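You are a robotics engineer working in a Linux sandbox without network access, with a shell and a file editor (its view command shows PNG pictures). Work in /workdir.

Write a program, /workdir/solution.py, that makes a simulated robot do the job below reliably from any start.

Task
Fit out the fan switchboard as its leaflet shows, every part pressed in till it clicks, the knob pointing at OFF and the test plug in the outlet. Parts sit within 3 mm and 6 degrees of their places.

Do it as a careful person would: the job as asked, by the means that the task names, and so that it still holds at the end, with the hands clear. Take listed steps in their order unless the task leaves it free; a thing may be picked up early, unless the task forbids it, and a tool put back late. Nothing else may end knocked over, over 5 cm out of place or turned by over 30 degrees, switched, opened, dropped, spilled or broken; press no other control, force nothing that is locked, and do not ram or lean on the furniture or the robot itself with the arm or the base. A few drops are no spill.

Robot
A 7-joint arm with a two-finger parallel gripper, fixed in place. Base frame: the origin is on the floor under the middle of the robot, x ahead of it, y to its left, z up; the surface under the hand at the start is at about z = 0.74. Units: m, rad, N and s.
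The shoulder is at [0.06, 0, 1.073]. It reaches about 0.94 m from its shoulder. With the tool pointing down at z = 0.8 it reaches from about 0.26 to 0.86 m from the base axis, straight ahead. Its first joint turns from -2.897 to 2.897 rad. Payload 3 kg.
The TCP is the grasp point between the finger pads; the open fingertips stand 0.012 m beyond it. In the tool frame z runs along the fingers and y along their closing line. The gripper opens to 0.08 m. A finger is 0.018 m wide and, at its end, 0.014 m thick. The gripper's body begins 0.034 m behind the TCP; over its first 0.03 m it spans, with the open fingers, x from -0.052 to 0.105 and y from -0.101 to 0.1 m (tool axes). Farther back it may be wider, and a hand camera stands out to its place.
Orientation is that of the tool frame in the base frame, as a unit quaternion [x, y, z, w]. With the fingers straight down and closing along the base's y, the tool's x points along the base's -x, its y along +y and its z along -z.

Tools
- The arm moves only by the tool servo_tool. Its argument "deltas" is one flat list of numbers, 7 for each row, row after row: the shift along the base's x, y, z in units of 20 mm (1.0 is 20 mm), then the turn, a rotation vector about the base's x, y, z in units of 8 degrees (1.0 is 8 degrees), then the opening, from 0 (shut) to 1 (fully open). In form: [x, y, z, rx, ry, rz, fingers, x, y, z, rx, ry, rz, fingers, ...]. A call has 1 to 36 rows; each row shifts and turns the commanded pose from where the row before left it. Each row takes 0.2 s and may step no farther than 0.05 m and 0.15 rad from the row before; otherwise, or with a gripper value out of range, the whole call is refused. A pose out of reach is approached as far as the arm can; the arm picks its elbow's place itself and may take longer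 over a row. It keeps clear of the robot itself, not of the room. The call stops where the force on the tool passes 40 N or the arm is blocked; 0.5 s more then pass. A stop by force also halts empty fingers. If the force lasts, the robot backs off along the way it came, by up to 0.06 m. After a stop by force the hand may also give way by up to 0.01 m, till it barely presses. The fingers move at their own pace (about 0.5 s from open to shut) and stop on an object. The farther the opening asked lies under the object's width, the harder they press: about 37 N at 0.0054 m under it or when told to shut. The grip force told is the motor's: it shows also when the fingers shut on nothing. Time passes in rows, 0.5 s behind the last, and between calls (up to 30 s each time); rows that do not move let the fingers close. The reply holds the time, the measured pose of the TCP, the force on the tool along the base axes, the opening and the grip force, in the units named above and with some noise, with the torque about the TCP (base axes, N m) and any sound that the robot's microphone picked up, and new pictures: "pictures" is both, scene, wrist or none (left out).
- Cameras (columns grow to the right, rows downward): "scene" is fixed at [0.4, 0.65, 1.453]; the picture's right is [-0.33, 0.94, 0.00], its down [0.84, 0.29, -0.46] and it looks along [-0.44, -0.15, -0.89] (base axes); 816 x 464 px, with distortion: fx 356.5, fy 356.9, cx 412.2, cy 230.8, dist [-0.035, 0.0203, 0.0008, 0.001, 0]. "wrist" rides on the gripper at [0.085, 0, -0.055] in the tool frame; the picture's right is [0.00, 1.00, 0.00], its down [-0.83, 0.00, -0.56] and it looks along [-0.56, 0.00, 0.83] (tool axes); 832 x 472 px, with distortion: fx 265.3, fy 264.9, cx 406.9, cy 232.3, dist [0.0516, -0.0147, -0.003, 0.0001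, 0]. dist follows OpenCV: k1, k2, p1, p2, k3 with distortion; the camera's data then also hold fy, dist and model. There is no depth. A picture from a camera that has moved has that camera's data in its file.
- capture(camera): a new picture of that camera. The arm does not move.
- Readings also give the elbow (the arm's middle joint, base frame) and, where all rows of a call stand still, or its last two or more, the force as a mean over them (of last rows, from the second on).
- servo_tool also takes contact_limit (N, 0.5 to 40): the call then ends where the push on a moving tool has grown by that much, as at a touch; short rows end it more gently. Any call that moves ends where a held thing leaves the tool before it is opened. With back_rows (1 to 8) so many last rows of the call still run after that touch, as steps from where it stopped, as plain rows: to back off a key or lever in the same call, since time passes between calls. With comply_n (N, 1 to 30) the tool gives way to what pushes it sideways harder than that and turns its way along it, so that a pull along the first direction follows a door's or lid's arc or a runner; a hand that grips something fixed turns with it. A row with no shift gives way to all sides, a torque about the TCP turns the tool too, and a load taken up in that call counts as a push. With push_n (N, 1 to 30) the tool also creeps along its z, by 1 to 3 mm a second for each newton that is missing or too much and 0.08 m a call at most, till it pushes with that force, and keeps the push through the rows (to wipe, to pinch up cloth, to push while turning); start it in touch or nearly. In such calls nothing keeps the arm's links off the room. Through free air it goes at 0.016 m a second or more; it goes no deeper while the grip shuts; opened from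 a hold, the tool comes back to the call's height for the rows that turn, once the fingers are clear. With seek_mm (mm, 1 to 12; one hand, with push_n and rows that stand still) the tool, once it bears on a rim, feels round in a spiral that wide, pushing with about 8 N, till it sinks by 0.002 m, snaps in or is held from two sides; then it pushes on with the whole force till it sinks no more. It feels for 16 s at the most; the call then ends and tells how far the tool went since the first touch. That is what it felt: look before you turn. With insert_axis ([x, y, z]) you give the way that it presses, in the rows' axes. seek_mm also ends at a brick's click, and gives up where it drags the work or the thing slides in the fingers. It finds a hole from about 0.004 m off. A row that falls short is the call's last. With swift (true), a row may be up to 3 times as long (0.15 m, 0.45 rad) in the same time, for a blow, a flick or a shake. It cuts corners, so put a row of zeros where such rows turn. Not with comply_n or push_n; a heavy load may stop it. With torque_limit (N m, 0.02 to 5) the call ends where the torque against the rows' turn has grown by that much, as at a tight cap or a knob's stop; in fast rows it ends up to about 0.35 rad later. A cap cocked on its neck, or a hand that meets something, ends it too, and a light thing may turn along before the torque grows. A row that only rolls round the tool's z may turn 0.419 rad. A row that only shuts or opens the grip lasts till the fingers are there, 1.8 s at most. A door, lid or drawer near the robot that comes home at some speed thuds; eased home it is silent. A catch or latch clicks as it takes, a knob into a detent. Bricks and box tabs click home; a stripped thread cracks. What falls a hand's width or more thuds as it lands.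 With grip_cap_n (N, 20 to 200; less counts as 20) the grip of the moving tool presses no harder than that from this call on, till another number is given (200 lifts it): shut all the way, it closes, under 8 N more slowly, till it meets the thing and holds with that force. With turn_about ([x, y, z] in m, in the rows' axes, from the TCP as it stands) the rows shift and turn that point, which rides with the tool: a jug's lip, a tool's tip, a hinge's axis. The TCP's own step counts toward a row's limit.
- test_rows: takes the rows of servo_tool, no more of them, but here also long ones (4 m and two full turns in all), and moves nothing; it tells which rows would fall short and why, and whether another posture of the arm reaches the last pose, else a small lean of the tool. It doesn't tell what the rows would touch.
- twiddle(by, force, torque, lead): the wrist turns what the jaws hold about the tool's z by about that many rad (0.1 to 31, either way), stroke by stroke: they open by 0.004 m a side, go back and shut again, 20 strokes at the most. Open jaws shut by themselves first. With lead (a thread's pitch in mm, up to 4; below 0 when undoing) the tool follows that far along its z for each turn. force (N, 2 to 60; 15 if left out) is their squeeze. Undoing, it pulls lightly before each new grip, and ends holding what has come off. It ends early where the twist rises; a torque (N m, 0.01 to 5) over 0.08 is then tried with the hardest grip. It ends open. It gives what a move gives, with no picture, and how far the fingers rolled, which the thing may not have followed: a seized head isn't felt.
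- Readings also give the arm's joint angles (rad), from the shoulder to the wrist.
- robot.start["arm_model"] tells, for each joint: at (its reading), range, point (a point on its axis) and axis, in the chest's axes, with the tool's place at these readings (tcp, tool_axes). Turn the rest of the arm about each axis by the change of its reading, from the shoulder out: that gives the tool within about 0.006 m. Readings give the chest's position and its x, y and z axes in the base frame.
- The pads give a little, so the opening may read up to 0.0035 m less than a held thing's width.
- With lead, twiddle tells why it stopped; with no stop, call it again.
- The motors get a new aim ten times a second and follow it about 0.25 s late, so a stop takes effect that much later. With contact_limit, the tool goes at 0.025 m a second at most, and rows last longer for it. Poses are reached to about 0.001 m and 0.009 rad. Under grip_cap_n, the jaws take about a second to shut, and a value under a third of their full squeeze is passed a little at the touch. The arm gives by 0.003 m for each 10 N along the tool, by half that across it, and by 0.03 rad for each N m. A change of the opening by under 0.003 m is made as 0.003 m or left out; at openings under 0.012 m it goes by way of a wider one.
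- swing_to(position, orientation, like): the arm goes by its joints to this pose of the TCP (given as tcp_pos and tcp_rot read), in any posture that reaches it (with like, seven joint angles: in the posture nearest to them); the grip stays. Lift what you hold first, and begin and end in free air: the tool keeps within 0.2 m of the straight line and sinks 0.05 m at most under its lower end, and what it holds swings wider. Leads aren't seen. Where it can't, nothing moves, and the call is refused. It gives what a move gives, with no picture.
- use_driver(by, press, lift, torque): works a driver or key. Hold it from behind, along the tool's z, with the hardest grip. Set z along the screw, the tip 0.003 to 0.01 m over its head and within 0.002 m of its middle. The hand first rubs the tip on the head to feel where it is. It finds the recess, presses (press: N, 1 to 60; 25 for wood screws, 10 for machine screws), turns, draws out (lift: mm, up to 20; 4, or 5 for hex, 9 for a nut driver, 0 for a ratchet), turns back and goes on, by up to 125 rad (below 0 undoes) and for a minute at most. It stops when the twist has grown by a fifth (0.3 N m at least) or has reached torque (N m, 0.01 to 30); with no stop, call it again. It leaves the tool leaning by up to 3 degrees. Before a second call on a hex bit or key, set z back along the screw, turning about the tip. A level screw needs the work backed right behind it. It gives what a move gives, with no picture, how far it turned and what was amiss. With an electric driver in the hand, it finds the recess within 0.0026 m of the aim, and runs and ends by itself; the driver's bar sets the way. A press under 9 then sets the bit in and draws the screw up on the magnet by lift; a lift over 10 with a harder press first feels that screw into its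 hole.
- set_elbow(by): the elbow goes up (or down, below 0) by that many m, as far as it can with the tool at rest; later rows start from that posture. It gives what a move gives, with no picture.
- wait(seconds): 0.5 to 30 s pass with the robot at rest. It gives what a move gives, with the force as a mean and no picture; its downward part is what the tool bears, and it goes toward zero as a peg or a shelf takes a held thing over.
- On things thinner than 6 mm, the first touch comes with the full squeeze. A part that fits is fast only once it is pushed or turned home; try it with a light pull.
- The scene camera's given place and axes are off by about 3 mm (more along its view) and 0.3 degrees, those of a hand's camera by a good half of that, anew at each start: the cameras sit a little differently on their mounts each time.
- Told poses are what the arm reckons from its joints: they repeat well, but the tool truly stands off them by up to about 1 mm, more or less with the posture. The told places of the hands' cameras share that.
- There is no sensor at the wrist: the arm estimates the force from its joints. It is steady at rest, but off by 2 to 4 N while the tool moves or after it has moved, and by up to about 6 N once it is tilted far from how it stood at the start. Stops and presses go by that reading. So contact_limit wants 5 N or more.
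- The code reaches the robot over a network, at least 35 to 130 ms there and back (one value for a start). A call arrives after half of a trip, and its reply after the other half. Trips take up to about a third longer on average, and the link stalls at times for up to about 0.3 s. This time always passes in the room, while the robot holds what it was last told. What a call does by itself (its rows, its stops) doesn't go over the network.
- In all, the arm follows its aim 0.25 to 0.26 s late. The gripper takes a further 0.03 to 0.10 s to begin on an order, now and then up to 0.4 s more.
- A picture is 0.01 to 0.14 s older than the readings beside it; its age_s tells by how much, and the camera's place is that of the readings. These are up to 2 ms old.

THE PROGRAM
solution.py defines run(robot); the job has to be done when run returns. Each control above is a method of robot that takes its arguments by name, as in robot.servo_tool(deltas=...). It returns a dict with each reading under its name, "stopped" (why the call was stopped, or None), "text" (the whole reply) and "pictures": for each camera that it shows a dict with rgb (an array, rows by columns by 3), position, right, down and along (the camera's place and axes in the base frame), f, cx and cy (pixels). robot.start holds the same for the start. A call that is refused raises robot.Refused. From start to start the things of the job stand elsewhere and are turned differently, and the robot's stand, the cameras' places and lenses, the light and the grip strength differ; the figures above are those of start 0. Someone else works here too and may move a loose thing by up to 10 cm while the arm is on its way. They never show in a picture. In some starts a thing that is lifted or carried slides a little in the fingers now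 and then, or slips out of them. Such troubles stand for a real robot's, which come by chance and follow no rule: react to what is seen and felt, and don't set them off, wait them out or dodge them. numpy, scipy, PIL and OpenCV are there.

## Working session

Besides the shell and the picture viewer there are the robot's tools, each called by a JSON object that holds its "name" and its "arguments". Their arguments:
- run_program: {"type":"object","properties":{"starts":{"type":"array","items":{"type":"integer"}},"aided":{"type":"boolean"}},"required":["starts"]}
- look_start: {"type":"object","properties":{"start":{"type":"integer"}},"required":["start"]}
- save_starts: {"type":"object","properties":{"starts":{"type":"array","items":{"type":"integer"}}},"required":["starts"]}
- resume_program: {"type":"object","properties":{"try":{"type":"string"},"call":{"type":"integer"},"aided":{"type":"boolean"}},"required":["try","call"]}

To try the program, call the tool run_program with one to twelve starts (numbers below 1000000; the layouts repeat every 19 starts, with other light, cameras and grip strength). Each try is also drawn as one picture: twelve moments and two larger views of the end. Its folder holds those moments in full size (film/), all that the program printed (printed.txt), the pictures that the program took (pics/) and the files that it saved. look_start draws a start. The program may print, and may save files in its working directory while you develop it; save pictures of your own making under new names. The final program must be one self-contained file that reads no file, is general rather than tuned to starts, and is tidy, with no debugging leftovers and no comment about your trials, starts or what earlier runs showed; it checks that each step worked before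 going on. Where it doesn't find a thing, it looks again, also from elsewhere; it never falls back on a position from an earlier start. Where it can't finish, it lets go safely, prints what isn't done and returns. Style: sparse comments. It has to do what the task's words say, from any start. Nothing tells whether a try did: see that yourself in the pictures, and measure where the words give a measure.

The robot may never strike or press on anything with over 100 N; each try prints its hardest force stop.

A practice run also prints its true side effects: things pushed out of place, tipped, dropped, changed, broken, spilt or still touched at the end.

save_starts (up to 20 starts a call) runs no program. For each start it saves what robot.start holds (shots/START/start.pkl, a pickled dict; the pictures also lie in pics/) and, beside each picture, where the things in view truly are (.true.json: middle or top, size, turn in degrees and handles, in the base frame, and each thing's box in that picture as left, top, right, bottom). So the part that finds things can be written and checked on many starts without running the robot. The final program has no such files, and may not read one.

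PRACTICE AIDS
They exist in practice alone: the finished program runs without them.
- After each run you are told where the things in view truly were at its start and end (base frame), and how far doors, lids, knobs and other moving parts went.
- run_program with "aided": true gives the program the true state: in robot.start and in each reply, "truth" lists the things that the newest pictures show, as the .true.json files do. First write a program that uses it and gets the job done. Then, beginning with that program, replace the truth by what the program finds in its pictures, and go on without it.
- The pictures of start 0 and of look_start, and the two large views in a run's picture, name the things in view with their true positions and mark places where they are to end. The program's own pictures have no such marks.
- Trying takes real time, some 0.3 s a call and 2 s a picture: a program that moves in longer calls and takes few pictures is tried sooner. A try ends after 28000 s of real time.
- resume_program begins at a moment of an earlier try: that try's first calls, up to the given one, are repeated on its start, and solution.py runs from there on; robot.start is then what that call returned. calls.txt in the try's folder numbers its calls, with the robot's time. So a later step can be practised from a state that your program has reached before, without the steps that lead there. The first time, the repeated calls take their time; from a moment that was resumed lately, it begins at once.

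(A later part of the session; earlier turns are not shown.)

```bash
cd /workdir && cat src/a_base.py src/b_shapes.py
```

```text
"""Fits out the fan switchboard: modules, cover frame, speed knob and test plug."""
from dataclasses import dataclass, field
from functools import cached_property
from itertools import product, repeat

import cv2
import numpy as np
from numpy.linalg import inv, norm
from scipy.ndimage import median_filter
from scipy.spatial import ConvexHull
from scipy.spatial.transform import Rotation

MM = 1e-3
DEG = np.pi / 180
X, Y, Z = np.eye(3)
TABLE = 0.74
DOWN = np.diag([-1.0, 1.0, -1.0, 1.0])


class Trouble(Exception):
    """A step that cannot be finished."""


# ---------------------------------------------------------------- poses

def pose(shift=(0, 0, 0), turn=(0, 0, 0)):
    shift, turn = np.broadcast_arrays(np.asarray(shift, float), np.asarray(turn, float))
    out = np.zeros(shift.shape[:-1] + (4, 4))
    out[..., :3, :3] = Rotation.from_rotvec(turn.reshape(-1, 3).copy()).as_matrix().reshape(
        out[..., :3, :3].shape)
    out[..., :3, 3] = shift
    out[..., 3, 3] = 1
    return out


def apply(frame, points):
    return points @ frame[:3, :3].T + frame[:3, 3]


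def unit(vectors):
    return vectors / np.maximum(norm(vectors, axis=-1, keepdims=True), 1e-12)


def turn_between(start, end):
    return Rotation.from_matrix(end[:3, :3] @ start[:3, :3].T).as_rotvec()


def nudged(frame, shift=(0, 0, 0), turn=(0, 0, 0)):
    """The frame shifted, and turned about its own origin, along the base's axes."""
    return pose(frame[..., :3, 3] + shift, turn) @ pose(-frame[..., :3, 3]) @ frame


def apply_each(frames, points):
    return points @ frames[..., :3, :3].swapaxes(-1, -2) + frames[..., None, :3, 3]


def at_height(frame, height):
    return nudged(frame, Z * (height - frame[2, 3]))


def hand_pose(place, heading, pitch=0.0):
    """Fingers down and the camera facing the heading; a pitch below 0 looks more steeply."""
    return pose(place, Z * heading) @ pose(turn=-Y * pitch) @ DOWN


# ---------------------------------------------------------------- shapes (sizes in mm)

MAT, BLACK, GREY, WHITE, RED, ORANGE, YELLOW = range(7)


def box(width, depth, x=0, y=0):
    return np.array([[1, 1], [-1, 1], [-1, -1], [1, -1]]) * [width / 2, depth / 2] + [x, y]


def disc(size, x=0, y=0):
    angles = np.linspace(0, 2 * np.pi, 12 if size < 10 else 24, endpoint=False)
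    return np.c_[np.cos(angles), np.sin(angles)] * size / 2 + [x, y]


def wrapped(*outlines):
    points = np.vstack(outlines)
    return points[ConvexHull(points).vertices]


def raised(points, height):
    return np.c_[points, np.full(len(points), height)] * MM


def side_normals(outline):
    along = unit(np.roll(outline, -1, 0) - outline)
    return np.c_[along[:, 1], -along[:, 0], np.zeros(len(outline))]


def within(outline, points):
    normals = side_normals(outline)[:, :2]
    return (points @ normals.T < (normals * outline).sum(1)).all(1)


def spaced(low, high, step):
    count = max(1, round((high - low) / step))
    return low + (high - low) * (np.arange(count) + 0.5) / count


def grid(*axes):
    return np.stack(np.meshgrid(*axes, indexing="ij"), -1)


def filling(outline, step):
    low, high = outline.min(0), outline.max(0)
    points = grid(spaced(low[0], high[0], step), spaced(low[1], high[1], step)).reshape(-1, 2)
    return points[within(outline, points)]


@dataclass(eq=False)
class Shape:
    """Upright prisms (outline, bottom, top, colour) with flat marks (outline, height, tone)."""
    solids: list
    marks: list = field(default_factory=list)
    face: tuple = None
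    turns: int = 1

    def joined(self, other, shift):
        x, y, z = shift / MM
        return Shape(self.solids + [(o + [x, y], low + z, top + z, colour)
                                    for o, low, top, colour in other.solids],
                     self.marks + [(o + [x, y], at + z, tone) for o, at, tone in other.marks])

    @cached_property
    def blocks(self):
        return [np.vstack([raised(o, low), raised(o, top)]) for o, low, top, _ in self.solids]

    @cached_property
    def corners(self):
        return np.vstack(self.blocks)

    @cached_property
    def middle(self):
        return (self.corners.min(0) + self.corners.max(0)) / 2

    @cached_property
    def radius(self):
        return norm(self.corners - self.middle, axis=1).max()

    @cached_property
    def planes(self):
        normals, offsets = [], []
        for outline, low, top, _ in self.solids:
            sides = side_normals(outline)
            normals.append(np.vstack([sides, Z, -Z]))
            offsets.append(np.r_[(sides[:, :2] * outline).sum(1), top, -low] * MM)
        firsts = np.cumsum([0] + [len(n) for n in normals[:-1]])
        return np.vstack(normals), np.concatenate(offsets), firsts

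    def holds(self, points):
        normals, offsets, firsts = self.planes
        return (np.maximum.reduceat(points @ normals.T - offsets, firsts, 1) < 0).any(1)

    def hides(self, points, eye):
        normals, offsets, firsts = self.planes
        rate = (eye - points) @ normals.T
        reach = (offsets - 0.1 * MM - points @ normals.T) / np.where(rate == 0, 1e-12, rate)
        enter = np.maximum.reduceat(np.where(rate < 0, reach, 0), firsts, 1)
        leave = np.minimum.reduceat(np.where(rate >= 0, reach, 1), firsts, 1)
        return (np.maximum(enter, 0) < np.minimum(leave, 1)).any(1)

    @cached_property
    def edges(self):
        """Points on the edges, their directions and the normals of the two faces."""
        lines = []
        for outline, low, top, _ in self.solids:
            sides, under, over = side_normals(outline), raised(outline, low), raised(outline, top)
            lines += zip(over, np.roll(over, -1, 0), sides, repeat(Z))
            lines += zip(under, np.roll(under, -1, 0), sides, repeat(-Z))
            lines += zip(under, over, sides, np.roll(sides, 1, 0))
        for outline, height, tone in self.marks:
            if tone < 0:
                ring = raised(outline, height)
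                lines += zip(ring, np.roll(ring, -1, 0), repeat(Z), repeat(Z))
        step = 1.5 * MM + self.radius / 60
        rows = np.array([[a + unit(b - a) * at, unit(b - a), first, second]
                         for a, b, first, second in lines for at in spaced(0, norm(b - a), step)])
        beside = [self.holds(rows[:, 0] + (rows[:, i] - rows[:, 5 - i] / 2) * 0.2 * MM)
                  for i in (2, 3)]
        upright = rows[:, 1, 2] != 0
        return rows[~np.where(upright, beside[0] | beside[1], beside[0])].transpose(1, 0, 2)

    @cached_property
    def skin(self):
        """Points spread evenly over the faces, with their normals and colours."""
        rows = []
        step = 2.5 * MM + self.radius / 12
        for outline, low, top, colour in self.solids:
            for height, normal in ((top, Z), (low, -Z)):
                rows += [[*p, *normal, colour] for p in raised(filling(outline, step / MM), height)]
            along = np.roll(outline, -1, 0) - outline
            marks = np.r_[0, np.cumsum(norm(along, axis=1))]
            for at in spaced(0, marks[-1], step / MM):
                i = np.searchsorted(marks, at) - 1
                x, y = (outline[i] + unit(along[i]) * (at - marks[i])) * MM
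                rows += [[x, y, z, *side_normals(outline)[i], colour]
                         for z in spaced(low * MM, top * MM, step)]
        rows = np.array(rows)
        rows = rows[~self.holds(rows[:, :3] + rows[:, 3:6] * 0.3 * MM)]
        return rows[:, :3], rows[:, 3:6], rows[:, 6].astype(int)

    @cached_property
    def pattern(self):
        """Points on the marked face, and whether each is lighter or darker than the rest."""
        outline, height = self.face
        points = filling(outline, 0.8)
        tones = sum(tone * within(mark, points) for mark, _, tone in self.marks)
        return raised(points, height), tones


def module(width, colour, *extras, **details):
    return Shape([(box(width, 45), 18, 29, colour), (box(width - 2.5, 40), 0, 18, BLACK), *extras],
                 **details)


BAYS = ((-78.25, 19.5), (-56.25, 20), (-33.75, 20), (0, 42.5), (33.75, 20), (68.25, 41.5))
HOLES = ((7.5, 0, 13), (5.5, -9.5, -9), (5.5, 9.5, -9))
FIGURES = [box(13, 5, 0, 17.3)] + [box(4.5, 7, x, y) for x in (-15.8, 15.8) for y in (-11, 11)]

BOARD = Shape([(box(231, 91.5), -1, 0, GREY), (box(234.5, 94.5), -22, -1, WHITE),
               (box(234.5, 94.5), -32, -22, BLACK), (box(270.5, 113), -39.5, -32, YELLOW)],
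              [(box(width, 41, x), 0, -1) for x, width in BAYS], face=(box(170, 8), 0), turns=2)
FUSE = module(22, BLACK, (disc(14), 29, 36, BLACK))
LAMP = module(22, RED, (box(15, 30), 29, 31, RED))
SWITCH = module(22, WHITE, (box(18, 36), 29, 32.5, WHITE))
REGULATOR = module(44.5, GREY, (disc(6), 29, 39, GREY), face=(box(41, 41), 29), turns=4,
                   marks=[(outline, 29, 1) for outline in FIGURES])
OUTLET = module(44.5, WHITE, face=(box(38, 38), 29), turns=4,
                marks=[(disc(*hole), 29, -1) for hole in HOLES])
FRAME = Shape([(outline, 0, 9, YELLOW) for side in (-1, 1) for outline in
               (box(235, 24.15, 0, side * 35.425), box(26.75, 46.7, side * 104.125))])
KNOB = Shape([(disc(24.3), 0, 16.3, WHITE)], [(box(2.2, 9, 0, 5.7), 17.2, -1)],
             face=(disc(21), 17), turns=180)
PLUG = Shape([(wrapped(*(disc(16, *at) for at in ((11, -12), (-11, -12), (5, 12), (-5, 12)))),
               17, 43, ORANGE), *((disc(size - 1, x, y), 1, 17, YELLOW) for size, x, y in HOLES)],
             [(disc(6, x, -8), 43.5, -1) for x in (-9, 0, 9)], face=(disc(27), 43.5), turns=24)


def finger_blocks(gap):
    """The corners of each finger's pad and link, in the tool's frame."""
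    pad = [(y, z) for y in (0, 14) for z in (-6, 12)]
    link = [(8, -6), (14, -6), (13, -22), (27, -22), (13, -40), (27, -40)]
    return [np.array([(x, side * (y + gap / 2 / MM), z) for y, z in profile for x in (-9.5, 9.5)])
            * MM for profile in (pad, link) for side in (-1, 1)]
```

```bash
cd /workdir && cat src/c_vision.py
```

```text
# ---------------------------------------------------------------- vision

# Ranges of hue in degrees, of strength and of lightness beside the mat, for each colour.
COLOURS = {MAT: ((112, 190), (0.12, 0.5), (-1.1, 9)),
           BLACK: ((-999, 999), (-1, 0.25), (-9, -0.35)),
           GREY: ((-999, 999), (-1, 0.15), (-0.85, 0.45)),
           WHITE: ((-999, 999), (-1, 0.15), (-0.1, 9)),
           RED: ((-20, 22), (0.18, 9), (-9, 9)),
           ORANGE: ((22, 58), (0.22, 9), (-9, 9)),
           YELLOW: ((50, 102), (0.1, 0.8), (-1.2, 9))}
CHANCE = np.random.default_rng(0)


def between(values, limits, softness):
    low, high = limits
    return np.clip(np.minimum(values - low, high - values) / softness + 0.5, 0, 1)


def sample(image, pixels, method=cv2.INTER_LINEAR):
    pixels = pixels.astype(np.float32)
    return cv2.remap(image, pixels[..., 0], pixels[..., 1], method, borderMode=cv2.BORDER_REPLICATE)


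class View:
    """A picture of the hand's camera with the distortion taken out."""

    def __init__(self, picture, tool, opening, mount):
        self.told = pose(picture["position"], Rotation.from_matrix(
            np.column_stack([picture[k] for k in ("right", "down", "along")])).as_rotvec())
        self.tool, self.mount = tool, mount
        self.lens = np.array([[picture["f"], 0, picture["cx"]],
                              [0, picture.get("fy", picture["f"]), picture["cy"]], [0, 0, 1]])
        rgb = np.asarray(picture["rgb"], np.float32)
        self.size = np.array(rgb.shape[1::-1])
        source = np.dstack(cv2.initUndistortRectifyMap(
            self.lens, np.array(picture.get("dist", [0.0] * 5)), None, self.lens,
            tuple(self.size), cv2.CV_32FC1))
        self.rgb = sample(rgb, source, cv2.INTER_CUBIC).clip(0, 255)
        self.tones = cv2.GaussianBlur(100 * np.log(self.rgb + 40), (0, 0), 0.5)
        self.inside = ((source > 3) & (source < self.size - 4)).all(-1)
        self.inside[-32:] = False
        self.fingers = [apply(tool, block) for block in finger_blocks(opening)]

    @property
    def camera(self):
        return self.told @ self.mount

    @property
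    def eye(self):
        return self.camera[:3, 3]

    def pixels(self, seen):
        return (seen / np.maximum(seen[..., 2:], 1e-3)) @ self.lens[:2].T

    def project(self, points):
        return self.pixels(apply(inv(self.camera), points))

    def cover(self, blocks, margin):
        mask = np.zeros(self.inside.shape, np.uint8)
        for block in blocks:
            outline = self.project(block).clip(-2000, 3000).round().astype(np.int32)
            cv2.fillConvexPoly(mask, cv2.convexHull(outline), 1)
        return cv2.dilate(mask, np.ones((2 * margin + 1,) * 2)) > 0

    @cached_property
    def usable(self):
        usable = self.inside & ~self.cover(self.fingers, 3 if self.mount[:3, 3].any() else 8)
        usable[[0, -1]] = usable[:, [0, -1]] = False
        return usable

    @cached_property
    def colours(self):
        """How well each pixel suits each colour. The green mat sets the white balance."""
        red, green, blue = cv2.split(np.log(cv2.GaussianBlur(self.rgb, (0, 0), 0.8) + 6))
        tints = np.dstack([red - green, blue - green, (red + green + blue) / 3])
        some = tints[self.usable][::11]
        greenness = np.minimum(-some[:, 0], 0.05 - some[:, 1])
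        mat = np.median(some[greenness >= np.percentile(greenness, 94)], 0)
        for _ in range(3):
            mat = np.median(some[norm(some[:, :2] - mat[:2], axis=1) < 0.08], 0)
        warm, cool, lightness = cv2.split(tints - mat - np.float32([0.21, 0.13, 0]))
        hue = (np.arctan2(-cool, warm) / DEG + 90) % 360 - 90
        strength = np.hypot(warm, cool)
        shares = np.dstack([between(hue, hues, 14) * between(strength, strengths, 0.08)
                            * between(lightness, lights, 0.6)
                            for hues, strengths, lights in COLOURS.values()])
        shares[..., 1:] -= shares[..., :1]
        return shares * self.usable[..., None]

    def cells(self, pixels):
        cells = (pixels + 0.5).clip(0, self.size - 1).astype(int)
        return cells[..., 1], cells[..., 0]

    def shows(self, points):
        return self.usable[self.cells(self.project(points))]

    def nearest_edges(self, pixels, across, reach):
        """How far across each point the best edge lies, and how sure it is."""
        steps = np.arange(-reach - 1, reach + 1.01, 0.25)
        line = pixels[:, None] + steps[:, None] * across[:, None]
        along = (across[:, ::-1] * [-1.3, 1.3])[:, None]
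        profile = sum(sample(self.tones, line + k * along, cv2.INTER_CUBIC) for k in (-1, 0, 1)) / 3
        slope = norm(profile[:, 4:] - profile[:, :-4], axis=2)
        before, here, after, steps = slope[:, :-2], slope[:, 1:-1], slope[:, 2:], steps[3:-3]
        merit = ((here >= before) & (here > after)) * np.sqrt(here) * np.exp(
            -0.5 * (steps / (0.6 * reach)) ** 2)
        best = np.arange(len(merit)), merit.argmax(1)
        bend = np.minimum((before - 2 * here + after)[best], -1e-6)
        offset = steps[best[1]] + 0.25 * np.clip((before - after)[best] / bend / 2, -0.5, 0.5)
        return offset, (merit[best] > 0) * np.clip((here[best] - 2) / 10, 0, 1)


def visible_edges(shape, place, view, others):
    points, along, first, second = shape.edges
    eye = apply(inv(place), view.eye)
    sight = unit(eye - points)
    facing, other_facing = (sight * first).sum(1), (sight * second).sum(1)
    rounded = ((first * second).sum(1) > 0.8) & (along[:, 2] != 0)
    seen = np.where(rounded, facing * other_facing < 0, np.maximum(facing, other_facing) > 0)
    seen &= view.shows(apply(place, points))
    for thing, where in [(shape, place), *others]:
        seen[seen] = ~thing.hides(apply(inv(where) @ place, points[seen]),
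                                  apply(inv(where), view.eye))
    return points[seen], along[seen]


def match_edges(shape, views, model, spread, others=(), reaches=(4, 3, 2, 1.5, 1.2)):
    """Finds the amounts for which model(amounts), a place and a camera mount, fits the edges.

    Also tells what share of the edges in view were found."""
    amounts, agreement = np.zeros(len(spread)), 0.0
    for reach in reaches:
        placings = [model(amounts + step) for step in np.vstack([0 * spread, np.diag(spread) / 100])]
        misses, slopes, weights = [], [], []
        for view in views:
            points, along = visible_edges(shape, placings[0][0], view, others)
            if not len(points):
                continue
            frames = [inv(view.told @ mount) @ place for place, mount in placings]
            pixels = np.array([view.pixels(apply(frame, points)) for frame in frames])
            along = unit(view.pixels(apply(frames[0], points + along * 1e-4)) - pixels[0])
            across = along[:, ::-1] * [-1, 1]
            miss, weight = view.nearest_edges(pixels[0], across, reach)
            misses.append(miss)
            weights.append(weight)
            slopes.append(100 * ((pixels[1:] - pixels[0]) * across).sum(2).T)
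        if sum(map(len, misses)) < 15:
            return amounts, 0.0
        miss, slope, sure = map(np.concatenate, (misses, slopes, weights))
        step = np.zeros(len(spread))
        for _ in range(5):
            weighted = slope.T * sure / (1 + ((miss - slope @ step) / (0.3 * reach)) ** 2)
            step = np.linalg.solve(weighted @ slope + np.eye(len(step)),
                                   weighted @ miss - amounts / spread)
        amounts = amounts + step * spread
        agreement = np.mean((sure > 0.2) & (np.abs(miss - slope @ step) < 0.6))
    return amounts, agreement


def leeway(shift, turn):
    return np.r_[np.broadcast_to(shift, 3) * MM, np.broadcast_to(turn, 3) * DEG]


def displaced(place, amounts, about):
    return about @ pose(amounts[..., :3], amounts[..., 3:]) @ inv(about) @ place


def fit(shape, place, views, spread, others=(), about=None, **options):
    """The place, within about that spread, at which the shape's edges fit the views."""
    about = pose(apply(place, shape.middle)) if about is None else about
    amounts, agreement = match_edges(
        shape, views, lambda a: (displaced(place, a, about), views[0].mount), spread, others,
        **options)
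    return displaced(place, amounts, about), agreement


def colour_match(shape, places, views, every=1):
    """For each place: how much of the shape's skin shows its colour, and how much is in view."""
    points, normals, colours = (part[::every] for part in shape.skin)
    match, area = np.zeros((2, len(places)))
    for view in views:
        frames = inv(view.camera) @ places
        sight = unit(frames[:, :3] @ np.r_[shape.middle, 1])
        facing = np.maximum(-np.einsum("ni,nij->nj", sight, frames[:, :3, :3]) @ normals.T, 0)
        image = (view.lens @ frames[:, :3]).astype(np.float32) @ np.float32(
            np.c_[points, np.ones(len(points))].T)
        cells = view.cells((image[:, :2] / np.maximum(image[:, 2:], 1e-3)).transpose(0, 2, 1))
        match += (facing * view.colours[(*cells, colours)]).sum(1)
        area += (facing * view.usable[cells]).sum(1)
    return match, area


def colour_around(shape, middles, views):
    """How much the shape's main colour goes on outside it."""
    ring = raised(disc(2.3 * shape.radius / MM), 0)
    total, count = 0, 1e-6
    for view in views:
        cells = view.cells(view.pixels(apply(inv(view.camera), middles)[:, None] + ring))
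        total = total + view.colours[(*cells, shape.solids[0][3])].clip(0).sum(1)
        count = count + view.usable[cells].sum(1)
    return total / count


def climb(shape, places, views, spread, about=None, every=1, brood=20):
    """Moves each place by trial to where the colours match better."""
    for shrink in 0.72 ** np.arange(6):
        amounts = CHANCE.normal(size=(len(places), brood, 6)) * spread * shrink
        amounts *= CHANCE.random(amounts.shape) < 0.6
        amounts[:, 0] = 0
        pivots = pose(places[:, :3] @ np.r_[shape.middle, 1])[:, None] if about is None else about
        trials = displaced(places[:, None], amounts, pivots)
        match = colour_match(shape, trials.reshape(-1, 4, 4), views, every)[0].reshape(-1, brood)
        places = trials[np.arange(len(places)), match.argmax(1)]
    return places


def read_marks(shape, place, views, others=()):
    """The place turned about its z to suit the marks on its face, and how well they suit."""
    if shape.turns == 1:
        return place, 0.0
    points, tones = shape.pattern
    places = place @ pose(turn=Z * np.linspace(0, 2 * np.pi, shape.turns, endpoint=False)[:, None])
    marked = apply_each(places, points)
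    likeness, weights = np.zeros(shape.turns), 1e-6
    for view in views:
        sight = view.eye - marked[0].mean(0)
        seen = view.shows(marked[0])
        for thing, where in others:
            seen &= ~thing.hides(apply(inv(where), marked[0]), apply(inv(where), view.eye))
        weight = sight @ place[:3, 2] / norm(sight) ** 3
        if seen.mean() > 0.9 and unit(sight) @ place[:3, 2] > 0.25:
            green = sample(view.tones[..., 1], view.project(marked))
            green = unit(green - green.mean(1, keepdims=True))
            likeness += green @ unit(tones - tones.mean()) * weight
            weights += weight
    return places[likeness.argmax()], likeness.max() / weights


@dataclass
class Sighting:
    place: np.ndarray
    edges: float
    colour: float
    marks: float

    @property
    def merit(self):
        return self.edges + self.colour + 0.4 * (self.marks - 0.3) * (self.marks != 0)


def settle(shape, place, views, spread, others=(), about=None):
    """Fits the shape from a nearby place and tells how well it suits."""
    place, _ = fit(shape, place, views, spread, others, about)
    turned, marks = read_marks(shape, place, views, others)
    place, edges = fit(shape, turned, views, spread / 2, others, about, reaches=(2, 1.5, 1.2))
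    match, area = colour_match(shape, place[None], views)
    return Sighting(place, edges, match[0] / (area[0] + 3), marks)


def track(shape, place, views, likely, possible, others=(), about=None):
    """Finds the shape again: within the likely spread, unless a farther place is clearly better."""
    near = settle(shape, place, views, likely, others, about)
    starts = [place, *climb(shape, np.array([place] * 3), views, possible, about)]
    far = max((settle(shape, start, views, possible, others, about) for start in starts),
              key=lambda sighting: sighting.merit)
    return far if far.merit > near.merit + 0.12 else near


def best_views(views, points, count):
    def worth(view):
        sight = view.eye - points.mean(0)
        return view.shows(points).mean() ** 2 * sight[2] / norm(sight) ** 2
    return sorted(views, key=worth, reverse=True)[:count]


def distinct(items, alike, count):
    kept = []
    for item in items:
        if len(kept) < count and not any(alike(item, other) for other in kept):
            kept.append(item)
    return kept


SIDES = pose(turn=np.array([0 * X, X, -X, Y, -Y, 2 * X]) * np.pi / 2)


def set_on(shape, turns, spots):
    """Places with those turns at which the shape stands on the spots."""
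    places = turns.copy()
    places[:, :3, 3] = spots - turns[:, :3, :3] @ shape.middle * [1, 1, 0]
    places[:, 2, 3] -= (turns[:, 2, :3] @ shape.corners.T).min(1)
    return places


def likely_spots(shape, spots, views, sides, count):
    turns = pose(turn=Z * CHANCE.uniform(0, 2 * np.pi, (len(spots), 1)))
    places = set_on(shape, turns @ sides[CHANCE.integers(-8, len(sides), len(spots)).clip(0)], spots)
    picks = np.arange(len(spots))
    for apart, keep in ((0.012, 50), (min(1.3 * shape.radius, 0.05), count)):
        if len(picks) < len(spots):
            places[picks] = climb(shape, places[picks], views, leeway([6, 6, 0], [0, 0, 20]), every=4)
        middles = places[:, :3] @ np.r_[shape.middle, 1]
        match, area = colour_match(shape, places[picks], views, every=4)
        promise = match / (area + area.max() / 5) - colour_around(shape, middles[picks], views)
        order = np.argsort(-promise)[:500]
        picks = distinct(picks[order[promise[order] > promise.max() - 0.45]],
                         lambda i, j: norm(middles[i] - middles[j]) < apart, keep)
        picks = np.array(picks)
    return np.c_[middles[picks, :2], spots[picks, 2]]


def search(shape, spots, views, others=(), sides=SIDES, tries=4):
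    """Looks for the shape on any of the spots, with any of those sides up; the best come first."""
    turns = (pose(turn=Z * np.arange(12)[:, None] * 30 * DEG)[:, None] @ sides).reshape(-1, 4, 4)
    step = leeway([4, 4, 2], [5, 5, 12] if len(sides) > 1 else [0, 0, 12])
    found = []
    for spot in likely_spots(shape, spots, views, sides, tries):
        near = best_views(views, spot + shape.corners - shape.middle * [1, 1, 0], 4)
        starts = climb(shape, set_on(shape, turns, spot), near, step, every=3)
        match = colour_match(shape, starts, near)[0]
        starts = starts[np.argsort(-match - 0.1 * np.abs(match) * (starts[:, 2, 2] > 0.9))[:12]]
        rough = [fit(shape, start, near[:3], leeway(3, 6), reaches=(6, 4, 2.5, 1.5))
                 for start in starts]
        rough.sort(key=lambda pair: -pair[1] - 0.1 * pair[0][2, 2])
        found += [settle(shape, start, near, leeway(3, 6), others) for start, _ in rough[:3]]
    return sorted(found, key=lambda sighting: -sighting.merit)
```

```bash
cd /workdir && cat src/d_arm.py src/e_parts.py src/f_bench.py src/g_plan.py
```

```text
# ---------------------------------------------------------------- arm

STIFFNESS = 3000.0


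def swing_from_upright(tool):
    axis = np.cross(-Z, tool[..., :3, 2])
    return unit(axis) * lean(tool)[..., None]


def lean(tool):
    return np.arccos(np.clip(-tool[..., 2, 2], -1, 1))


def wrist_middle(tool):
    return np.arctan2(tool[..., 1, 3], tool[..., 0, 3]) + 42 * DEG


def wrist_turn(tool):
    """How far the wrist is turned from the middle of its range."""
    ahead = -(pose(turn=-swing_from_upright(tool)) @ tool)[..., :2, 0]
    heading = np.arctan2(ahead[..., 1], ahead[..., 0])
    return (heading - wrist_middle(tool) + np.pi) % (2 * np.pi) - np.pi


def heading_and_tilt(tool):
    """The heading is unwound so that turning between two of them stays in the wrist's range."""
    heading = wrist_middle(tool) + wrist_turn(tool)
    return heading, apply(pose(turn=-Z * heading), swing_from_upright(tool))


def way_between(start, end, step=0.035, twist=0.14):
    (h0, t0), (h1, t1) = heading_and_tilt(start), heading_and_tilt(end)
    shift, turn = end[:3, 3] - start[:3, 3], turn_between(start, end)
    direct = norm(turn) < 0.1
    angle = norm(turn) if direct else abs(h1 - h0) + norm(t1 - t0)
    count = int(max(1, np.ceil(norm(shift) / step), np.ceil(angle / twist)))
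    shares = np.arange(1, count + 1)[:, None] / count
    if direct:
        return nudged(start, shift * shares, turn * shares)
    return (pose(start[:3, 3] + shift * shares, Z * (h0 + (h1 - h0) * shares))
            @ pose(turn=t0 + (t1 - t0) * shares) @ DOWN)


def way_through(stops, **steps):
    """Poses from the first stop to the last; each stop comes twice, so as not to be cut off."""
    way = [stops[0]]
    for stop in stops[1:]:
        if not np.allclose(way[-1], stop, atol=1e-5):
            way += [*way_between(way[-1], stop, **steps), stop]
    return np.array(way[:-1] if len(way) > 1 else way * 2)


class Arm:
    def __init__(self, robot):
        self.robot = robot
        self.state = robot.start
        self.gap = self.opening
        self.clicks = 0

    @property
    def tool(self):
        return pose(self.state["tcp_pos"], Rotation.from_quat(self.state["tcp_rot"]).as_rotvec())

    @property
    def opening(self):
        return self.state["opening"]

    @property
    def push(self):
        return self.state["ft_force"][2]

    def rows(self, way):
        return [float(value) for start, end in zip(way, way[1:]) for value in (
            *(end[:3, 3] - start[:3, 3]) / 0.02, *turn_between(start, end) / (8 * DEG),
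            min(self.gap / 0.08, 1))]

    def follow(self, way, **options):
        """Runs through the poses and tells whether nothing stopped it."""
        for first in range(0, len(way) - 1, 36):
            self.state = self.robot.servo_tool(deltas=self.rows(way[first:first + 37]), **options)
            self.clicks += any(line.startswith("heard") and ("snap" in line or "click" in line)
                               for line in self.state["text"].splitlines())
            if self.state["stopped"]:
                return False
        return True

    def move(self, *stops, step=0.035, **options):
        return self.follow(way_through([self.tool, *stops], step=step), **options)

    def shift(self, by, **options):
        return self.move(nudged(self.tool, by), **options)

    def stay(self, **options):
        return self.follow([self.tool] * 3, **options)

    def push_until_click(self):
        """Pushes down a step at a time, up to a firm push, and eases off again."""
        clicks = self.clicks
        for _ in range(14):
            if self.clicks > clicks or self.push > 29 or not self.shift(-Z * 2.5 * MM):
                break
        if self.push > 3:
            self.shift(Z * self.push / STIFFNESS)

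    def set_gap(self, gap):
        self.gap = gap
        self.follow([self.tool] * 2)

    def reaches(self, *stops):
        way = [self.tool]
        for stop in stops:
            way += list(way_between(way[-1], stop, step=0.4, twist=0.7))
        return "fall short" not in self.robot.test_rows(deltas=self.rows(way))["text"]


# ---------------------------------------------------------------- parts

GRIP = np.dtype([("tool", float, (4, 4)), ("point", float, 3), ("width", float), ("gap", float),
                 ("cost", float), ("seats", bool)])


def grips_round(point, heading, width, depths, seats=False, cost=0.0):
    """Grips from all round a closing line, with the tips going those depths beyond the point."""
    point = np.array(point) * MM
    return [(hand_pose(point, (heading + side) * DEG, pitch * DEG) @ pose(Z * (depth - 12) * MM),
             point, width * MM, (width + slack) * MM,
             cost + 0.12 * (depths[0] - depth) + 0.05 * (13 - slack), seats and pitch == 0)
            for side, pitch, depth, slack in product((0, 180), range(0, 360, 15), depths, (13, 7))]


@dataclass(eq=False)
class Part:
    """The seat is in the board's frame; the part first meets the board a stroke above it.

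    It can be pressed at the points (x, y, z, finger gap), and rights itself from its tilt."""
    name: str
    shape: Shape
    seat: np.ndarray
    stroke: float
    grips: np.ndarray
    press_points: list
    reversible: bool = False
    tilt: float = 18 * DEG
    place: np.ndarray = None
    pressed: bool = False
    home: bool = False

    def likenesses(self, place):
        return place @ pose(turn=Z * np.pi * np.arange(1 + self.reversible)[:, None])

    def seen_from(self, goal):
        return max(inv(goal) @ self.likenesses(self.place), key=lambda offset: offset[0, 0])

    def misfit(self, goal):
        """The sideways shift, the rise of the highest corner and the turn against that place."""
        offset = self.seen_from(goal)
        moves = apply(offset, self.shape.corners) - self.shape.corners
        return (norm(moves.mean(0)[:2]), moves[:, 2].max(),
                norm(Rotation.from_matrix(offset[:3, :3]).as_rotvec()))


def parts_in_order():
    def part(name, shape, x, z, stroke, grips, press_points, **details):
        return Part(name, shape, pose(np.array([x, 0, z]) * MM), stroke * MM,
                    np.array(grips, GRIP).view(np.recarray), np.array(press_points) * MM, **details)

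    def module_part(name, shape, x):
        width = np.ptp(shape.corners[:, 0]) / MM
        grips = (grips_round((0, 0, 25), 0, 45, (4,), seats=True)
                 + grips_round((0, 0, 25), 0, 45, (-1,), cost=0.6)
                 + grips_round((0, 0, 25), 90, width, (4, -1)))
        return part(name, shape, x, -18, 18, grips, [(0, 0, 29, 38)], reversible=width < 30)

    frame_grips = grips_round((104.1, 0, 7), 90, 26.75, (2.5,), seats=True)
    for x, y in product((0, -60, 60), (-35.4, 35.4)):
        frame_grips += grips_round((x, y, 7), 0, 24.15, (2.5,), seats=x == 0, cost=abs(x) / 100)
    knob_grips = [grip for heading in range(0, 180, 20)
                  for grip in grips_round((0, 0, 10), heading, 24, (4, 0), seats=True)]
    plug_grips = (grips_round((0, 0, 30), 0, 40, (9, 3), seats=True)
                  + grips_round((0, -10, 30), 90, 38, (9, 3)))
    return [module_part("fuse", FUSE, -78.75), module_part("lamp", LAMP, -56.25),
            module_part("first switch", SWITCH, -33.75), module_part("second switch", SWITCH, 33.75),
            module_part("regulator", REGULATOR, 0), module_part("outlet", OUTLET, 67.5),
            part("cover frame", FRAME, 0, 0, 11, frame_grips,
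                 [(x, 0, 9, 60) for x in (0, -70, 70)], reversible=True),
            part("knob", KNOB, 0, 11, 10, knob_grips, [(0, 0, 17, 0)]),
            part("test plug", PLUG, 67.5, -6, 17, plug_grips, [(0, 0, 43, 0)], tilt=9 * DEG)]


# ---------------------------------------------------------------- the bench

CELL = 2 * MM
CELL_X, CELL_Y = np.arange(-0.42, 0.46, CELL), np.arange(-0.40, 0.46, CELL)
MARGINS = np.float32([0, 2, 4, 6, 8, 10, 14, 20]) * MM
LEAFLET_SLOPE = 2.0


def cell_of(points):
    return (np.rint((points[..., :2] - [CELL_X[0], CELL_Y[0]]) / CELL).astype(np.int32)
            .clip(0, [len(CELL_X) - 1, len(CELL_Y) - 1]))


def distance_to(cells):
    return cv2.distanceTransform(np.uint8(~cells), cv2.DIST_L2, 5) * CELL


def hand_lumps():
    """Lumps (x, y, z, half size, side on which it moves with the opening) that fill the hand."""
    finger = [(x, y, 12) for x in (-9, -3, 3, 9) for y in (0, 5, 10, 14)]
    finger += [(x, y, z) for x in (-9, 0, 9) for y, z in ((0, 3), (14, 3), (14, -6), (21, -14),
                                                          (27, -22))]
    body = [(x, y, -40) for x in np.linspace(-46, 46, 8) for y in np.linspace(-95, 95, 15)]
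    body += [(x, y, z) for x in (-46, 46) for y in np.linspace(-95, 95, 7) for z in (-60, -85)]
    camera = [(x, y, z) for x in (60, 73, 86, 99) for y in (-24, -8, 8, 24) for z in (-47, -75)]
    return np.array([(x * MM, side * y * MM, z * MM, 0, side) for x, y, z in finger for side in (-1, 1)]
                    + [(*np.multiply(point, MM), 8 * MM, 0) for point in body + camera])


HAND = hand_lumps()


class Relief:
    """Heights over the bench, for telling how much room there is round a point."""

    def __init__(self, frame, heights):
        self.to_bench = inv(frame)
        self.widened = np.dstack([cv2.dilate(np.float32(heights), cv2.getStructuringElement(
            cv2.MORPH_ELLIPSE, (2 * round(margin / CELL) + 1,) * 2)) for margin in MARGINS])

    def room(self, points):
        points = apply(self.to_bench, points)
        cells = cell_of(points)
        above = np.float32(points[..., 2:]) - self.widened[cells[..., 0], cells[..., 1]]
        return np.minimum(above, MARGINS).max(-1)

    def hand_room(self, tools, gaps):
        fingers = (tools[:, :3, 1] * np.reshape(gaps, (-1, 1)) / 2)[:, None] * HAND[:, 4:]
        room = (self.room(apply_each(tools, HAND[:, :3]) + fingers) - HAND[:, 3]).min(1)
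        along = tools[:, :3, 2]
        inward = -tools[:, :3, 3] * [1, 1, 0]
        inward = unit(inward - along * (inward * along).sum(1, keepdims=True))
        wrist = tools[:, :3, 3] - 0.21 * along + 0.088 * inward
        under_wrist = wrist[:, None] + raised(np.vstack([disc(9), disc(110)]), -65)
        return np.minimum(room, self.room(under_wrist).min(1))


class Bench:
    """Where things are. Its frame lies on the mat under the board, with y away from the robot."""

    def __init__(self, board, parts):
        self.board, self.parts = board, parts
        self.frame = board @ pose(Z * BOARD.corners[:, 2].min(),
                                  Z * np.pi * (board[:3, 1] @ board[:3, 3] < 0))
        self.floor = apply(self.frame, grid(CELL_X, CELL_Y, [0.0])[:, :, 0])
        self.mat = np.ones(self.floor.shape[:2], bool)
        self.leaflets, self.clutter = np.zeros((2, *self.mat.shape))

    @property
    def assembly(self):
        shape = BOARD
        for part in self.parts:
            if part.home:
                shape = shape.joined(part.shape, part.seat[:3, 3])
        return shape

    def seat(self, part):
        return self.board @ part.seat

    def things(self, but=None):
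        return [(self.assembly, self.board)] + [
            (part.shape, part.place) for part in self.parts
            if part is not but and not part.home and part.place is not None]

    def heights(self, things):
        heights = np.zeros(self.mat.shape, np.float32)
        blocks = [apply(inv(self.frame) @ place, block) for shape, place in things
                  for block in shape.blocks]
        for block in sorted(blocks, key=lambda block: block[:, 2].max()):
            cv2.fillConvexPoly(heights, cv2.convexHull(cell_of(block)[:, ::-1].copy()),
                               block[:, 2].max())
        return heights

    def reliefs(self, but=None):
        """What is known to be in the way, and that together with what only may be."""
        known = np.maximum(self.heights(self.things(but)), self.leaflets)
        return Relief(self.frame, known), Relief(self.frame, np.maximum(known, self.clutter))

    def outline_mat(self, views):
        green = sum(view.colours[(*view.cells(view.project(self.floor)), MAT)] > 0.5
                    for view in views)
        green = cv2.morphologyEx(np.uint8(green > 0), cv2.MORPH_OPEN, np.ones((5, 5)))
        self.mat = cv2.fillConvexPoly(0 * green, cv2.convexHull(cv2.findNonZero(green)), 1) > 0

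    def map_the_rest(self, views):
        """Finds the leaflets and other things by where they hide the mat."""
        things = self.things()
        levels = np.arange(0, 40, 6) * MM
        points = self.floor + Z * levels[:, None, None, None]
        green, strange = np.zeros((2, *points.shape[:-1]), int)
        for view in views:
            cells = view.cells(view.project(points))
            mat = view.colours[..., MAT] > 0.5
            known = view.cover([apply(place, block) for shape, place in things
                                for block in shape.blocks], 3)
            green += mat[cells]
            strange += (view.usable & ~mat & ~known)[cells]
        filled = np.cumprod((green == 0) & (strange >= 2), axis=0).sum(0)
        clutter = cv2.morphologyEx(np.float32(filled * 5.5 * MM), cv2.MORPH_OPEN, np.ones((3, 3)))
        self.clutter = np.where(self.mat, clutter, (0.35 * distance_to(self.mat)).clip(0, 0.04))

        bare = np.uint8((green[0] > strange[0]) | (self.heights(things) > 0))
        _, patches, sizes, _ = cv2.connectedComponentsWithStats(
            cv2.morphologyEx(bare, cv2.MORPH_OPEN, np.ones((3, 3))))
        bare = patches == 1 + sizes[1:, cv2.CC_STAT_AREA].argmax()
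        ends = np.where(bare, CELL_Y, -1).max(1)
        seen = (ends > 0.1) & (bare.sum(1) * CELL > 0.2)
        foot = np.interp(CELL_X, CELL_X[seen], median_filter(ends[seen], 75))
        self.leaflets = (LEAFLET_SLOPE * (CELL_Y - foot[:, None] + 3 * MM)).clip(0, 0.27)
        self.leaflets[:3] = np.maximum(self.leaflets[:3], 0.15)

    def note_bump(self, tool, gap):
        """Marks the room under the fingertips as taken."""
        for pad in finger_blocks(gap)[:2]:
            pad = apply(inv(self.frame) @ tool, pad)
            under = cv2.fillConvexPoly(0 * self.clutter, cv2.convexHull(cell_of(pad)[:, ::-1].copy()),
                                       pad[:, 2].min())
            self.clutter = np.maximum(self.clutter, under)

    def spots(self, anywhere):
        """Places where a loose part may stand: on the mat, or also beside it and on the board."""
        heights = self.heights(self.things()[:1])
        chosen = distance_to(self.mat) < 0.09 if anywhere else self.mat & (heights < 0.03)
        return (self.floor + Z * heights[..., None])[::3, ::3][chosen[::3, ::3]]

    def free_spots(self, part, count):
        room = distance_to(self.heights(self.things(part)) + self.leaflets + self.clutter > 0)
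        awkward = (0.3 * (abs(norm(self.floor[..., :2], axis=-1) - 0.53) - 0.12).clip(0)
                   + 0.3 * (CELL_Y - 0.08).clip(0)
                   + 0.03 * norm(self.floor - self.frame[:3, 3], axis=-1))
        merit = (room.clip(0, part.shape.radius + 0.03) - awkward)[::2, ::2].ravel()
        spots = self.floor[::2, ::2].reshape(-1, 3)[np.argsort(-merit)[:3000]]
        return distinct(spots, lambda a, b: norm(a - b) < 0.06, count)


# ---------------------------------------------------------------- planning

HOVER = 0.045
REGRASP_COST = 2.5


def wrist_costs(tools):
    turn = np.abs(wrist_turn(tools))
    return np.where(turn < 170 * DEG, (turn / (170 * DEG)) ** 6 + (lean(tools) / (40 * DEG)) ** 2,
                    np.inf)


def grip_costs(reliefs, tools, grips):
    """How awkward each grip is with the tool at those poses."""
    costs = grips.cost + wrist_costs(tools)
    costs[(lean(tools) > 63 * DEG) | (np.abs(tools[:, 2, 1]) > 0.5)] = np.inf
    open_ = np.isfinite(costs)
    room, likely_room = (relief.hand_room(tools[open_], grips.gap[open_]) for relief in reliefs)
    costs[open_] += np.where(room > 1.9 * MM, 5 * np.exp(-room.clip(0) / (2 * MM)), np.inf)
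    costs[open_] += ((np.minimum(room, 4 * MM) - likely_room) / (3 * MM)).clip(0)
    return costs


def taking(place, grips):
    """Tool poses for those grips. A closing line that is nearly level is made quite so."""
    tools, points = place @ grips.tool, apply(place, grips.point)
    slope = tools[..., 2:3, 1]
    turn = unit(np.cross(Z, tools[..., :3, 1])) * np.arcsin(slope * (np.abs(slope) < 0.3))
    return pose(points, turn) @ pose(-points) @ tools


def setting_down(part, rest, held):
    """Tool poses that leave the part at rest; it is let go tilted where that spares the hand."""
    tools = rest @ held
    excess = (lean(tools) - 20 * DEG).clip(0, part.tilt)
    tools = nudged(tools, turn=-unit(swing_from_upright(tools)) * excess[:, None])
    lowest = apply_each(tools @ inv(held), part.shape.corners)[..., 2].min(1)
    return nudged(tools, Z * (apply(rest, part.shape.corners)[:, 2].min() - lowest[:, None]))


def resting_places(bench, part, relief):
    sides = SIDES[:1] if part.shape is FRAME else SIDES
    turns = pose(turn=Z * np.arange(12)[:, None] * 30 * DEG)[:, None] @ sides
    turns = (pose(-bench.frame[:3, 3]) @ bench.frame @ turns).reshape(-1, 4, 4)
    rests = np.vstack([set_on(part.shape, turns, spot)
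                       for spot in bench.free_spots(part, 18 // len(sides))])
    room = relief.room(apply_each(rests, part.shape.skin[0]) + Z * 0.01).min(1)
    return rests[room > 5 * MM]


def plan_move(bench, arm, part):
    """Chooses a grip, and a rest to set the part down at where it must be taken again first.

    Returns the part's place as it is to be thought of, the grip, and the rest or None."""
    reliefs, grips = bench.reliefs(but=part), part.grips
    places = part.likenesses(part.place)
    picking = np.array([grip_costs(reliefs, taking(place, grips), grips) for place in places])
    ends = bench.seat(part) @ grips.tool
    seating = np.where(grips.seats, wrist_costs(ends), np.inf)
    rests, ends, onward = [None], [ends], [seating]

    if (picking + seating).min() > REGRASP_COST + 1:
        options = resting_places(bench, part, reliefs[1])
        releases = [setting_down(part, rest, grips.tool) for rest in options]
        leaving = np.array([grip_costs(reliefs, tools, grips) for tools in releases])
        retaking = np.array([grip_costs(reliefs, rest @ grips.tool, grips) for rest in options])
        still_to_go = seating
        for _ in range(3 * bool(len(options))):
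            by_rest = REGRASP_COST + leaving + (retaking + still_to_go).min(1, keepdims=True)
            still_to_go = np.minimum(seating, by_rest.min(0))
        if len(options):
            rests, ends, onward = rests + list(options), ends + releases, onward + list(by_rest)

    totals = picking[:, None] + np.array(onward)
    for _ in range(20):
        which, where, how = np.unravel_index(totals.argmin(), totals.shape)
        if np.isinf(totals.min()):
            break
        grasp, end = taking(places[which], grips[how]), ends[where][how]
        fetch = nudged(grasp, Z * HOVER), grasp, nudged(grasp, Z * HOVER)
        if arm.reaches(*fetch, nudged(end, Z * HOVER), end):
            return places[which], grips[how], rests[where]
        alike = norm(grips.tool[:, :3, :3] - grips.tool[how, :3, :3], axis=(1, 2)) < 0.01
        if arm.reaches(*fetch):
            totals[:, where, alike] = np.inf
        else:
            totals[which, :, alike] = np.inf
    raise Trouble(f"the hand finds no way to take the {part.name}")


def plan_route(bench, start, goal, gap, load):
    """Stops that take the hand, and the points of its load, up, across and down to the goal."""
    relief = bench.reliefs()[1]
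    away = bench.frame[:3, 1]
    for lift, limit in sorted(product(np.arange(0, 0.16, 0.012), (0.3, 0.12, 0.06, 0, -0.06)),
                              key=lambda option: option[0] - 0.15 * option[1]):
        first, last = (at_height(end, max(start[2, 3], goal[2, 3]) + lift) for end in (start, goal))
        across = [first, *(nudged(end, -away * max(away @ (end - bench.frame)[:3, 3] - limit, 0))
                           for end in (first, last)), last]
        way = way_through(across, step=0.008, twist=0.05)
        room = min(relief.hand_room(way, gap).min(), relief.room(apply_each(way, load)).min())
        if room > 9 * MM:
            break
    return [*across, goal]
```

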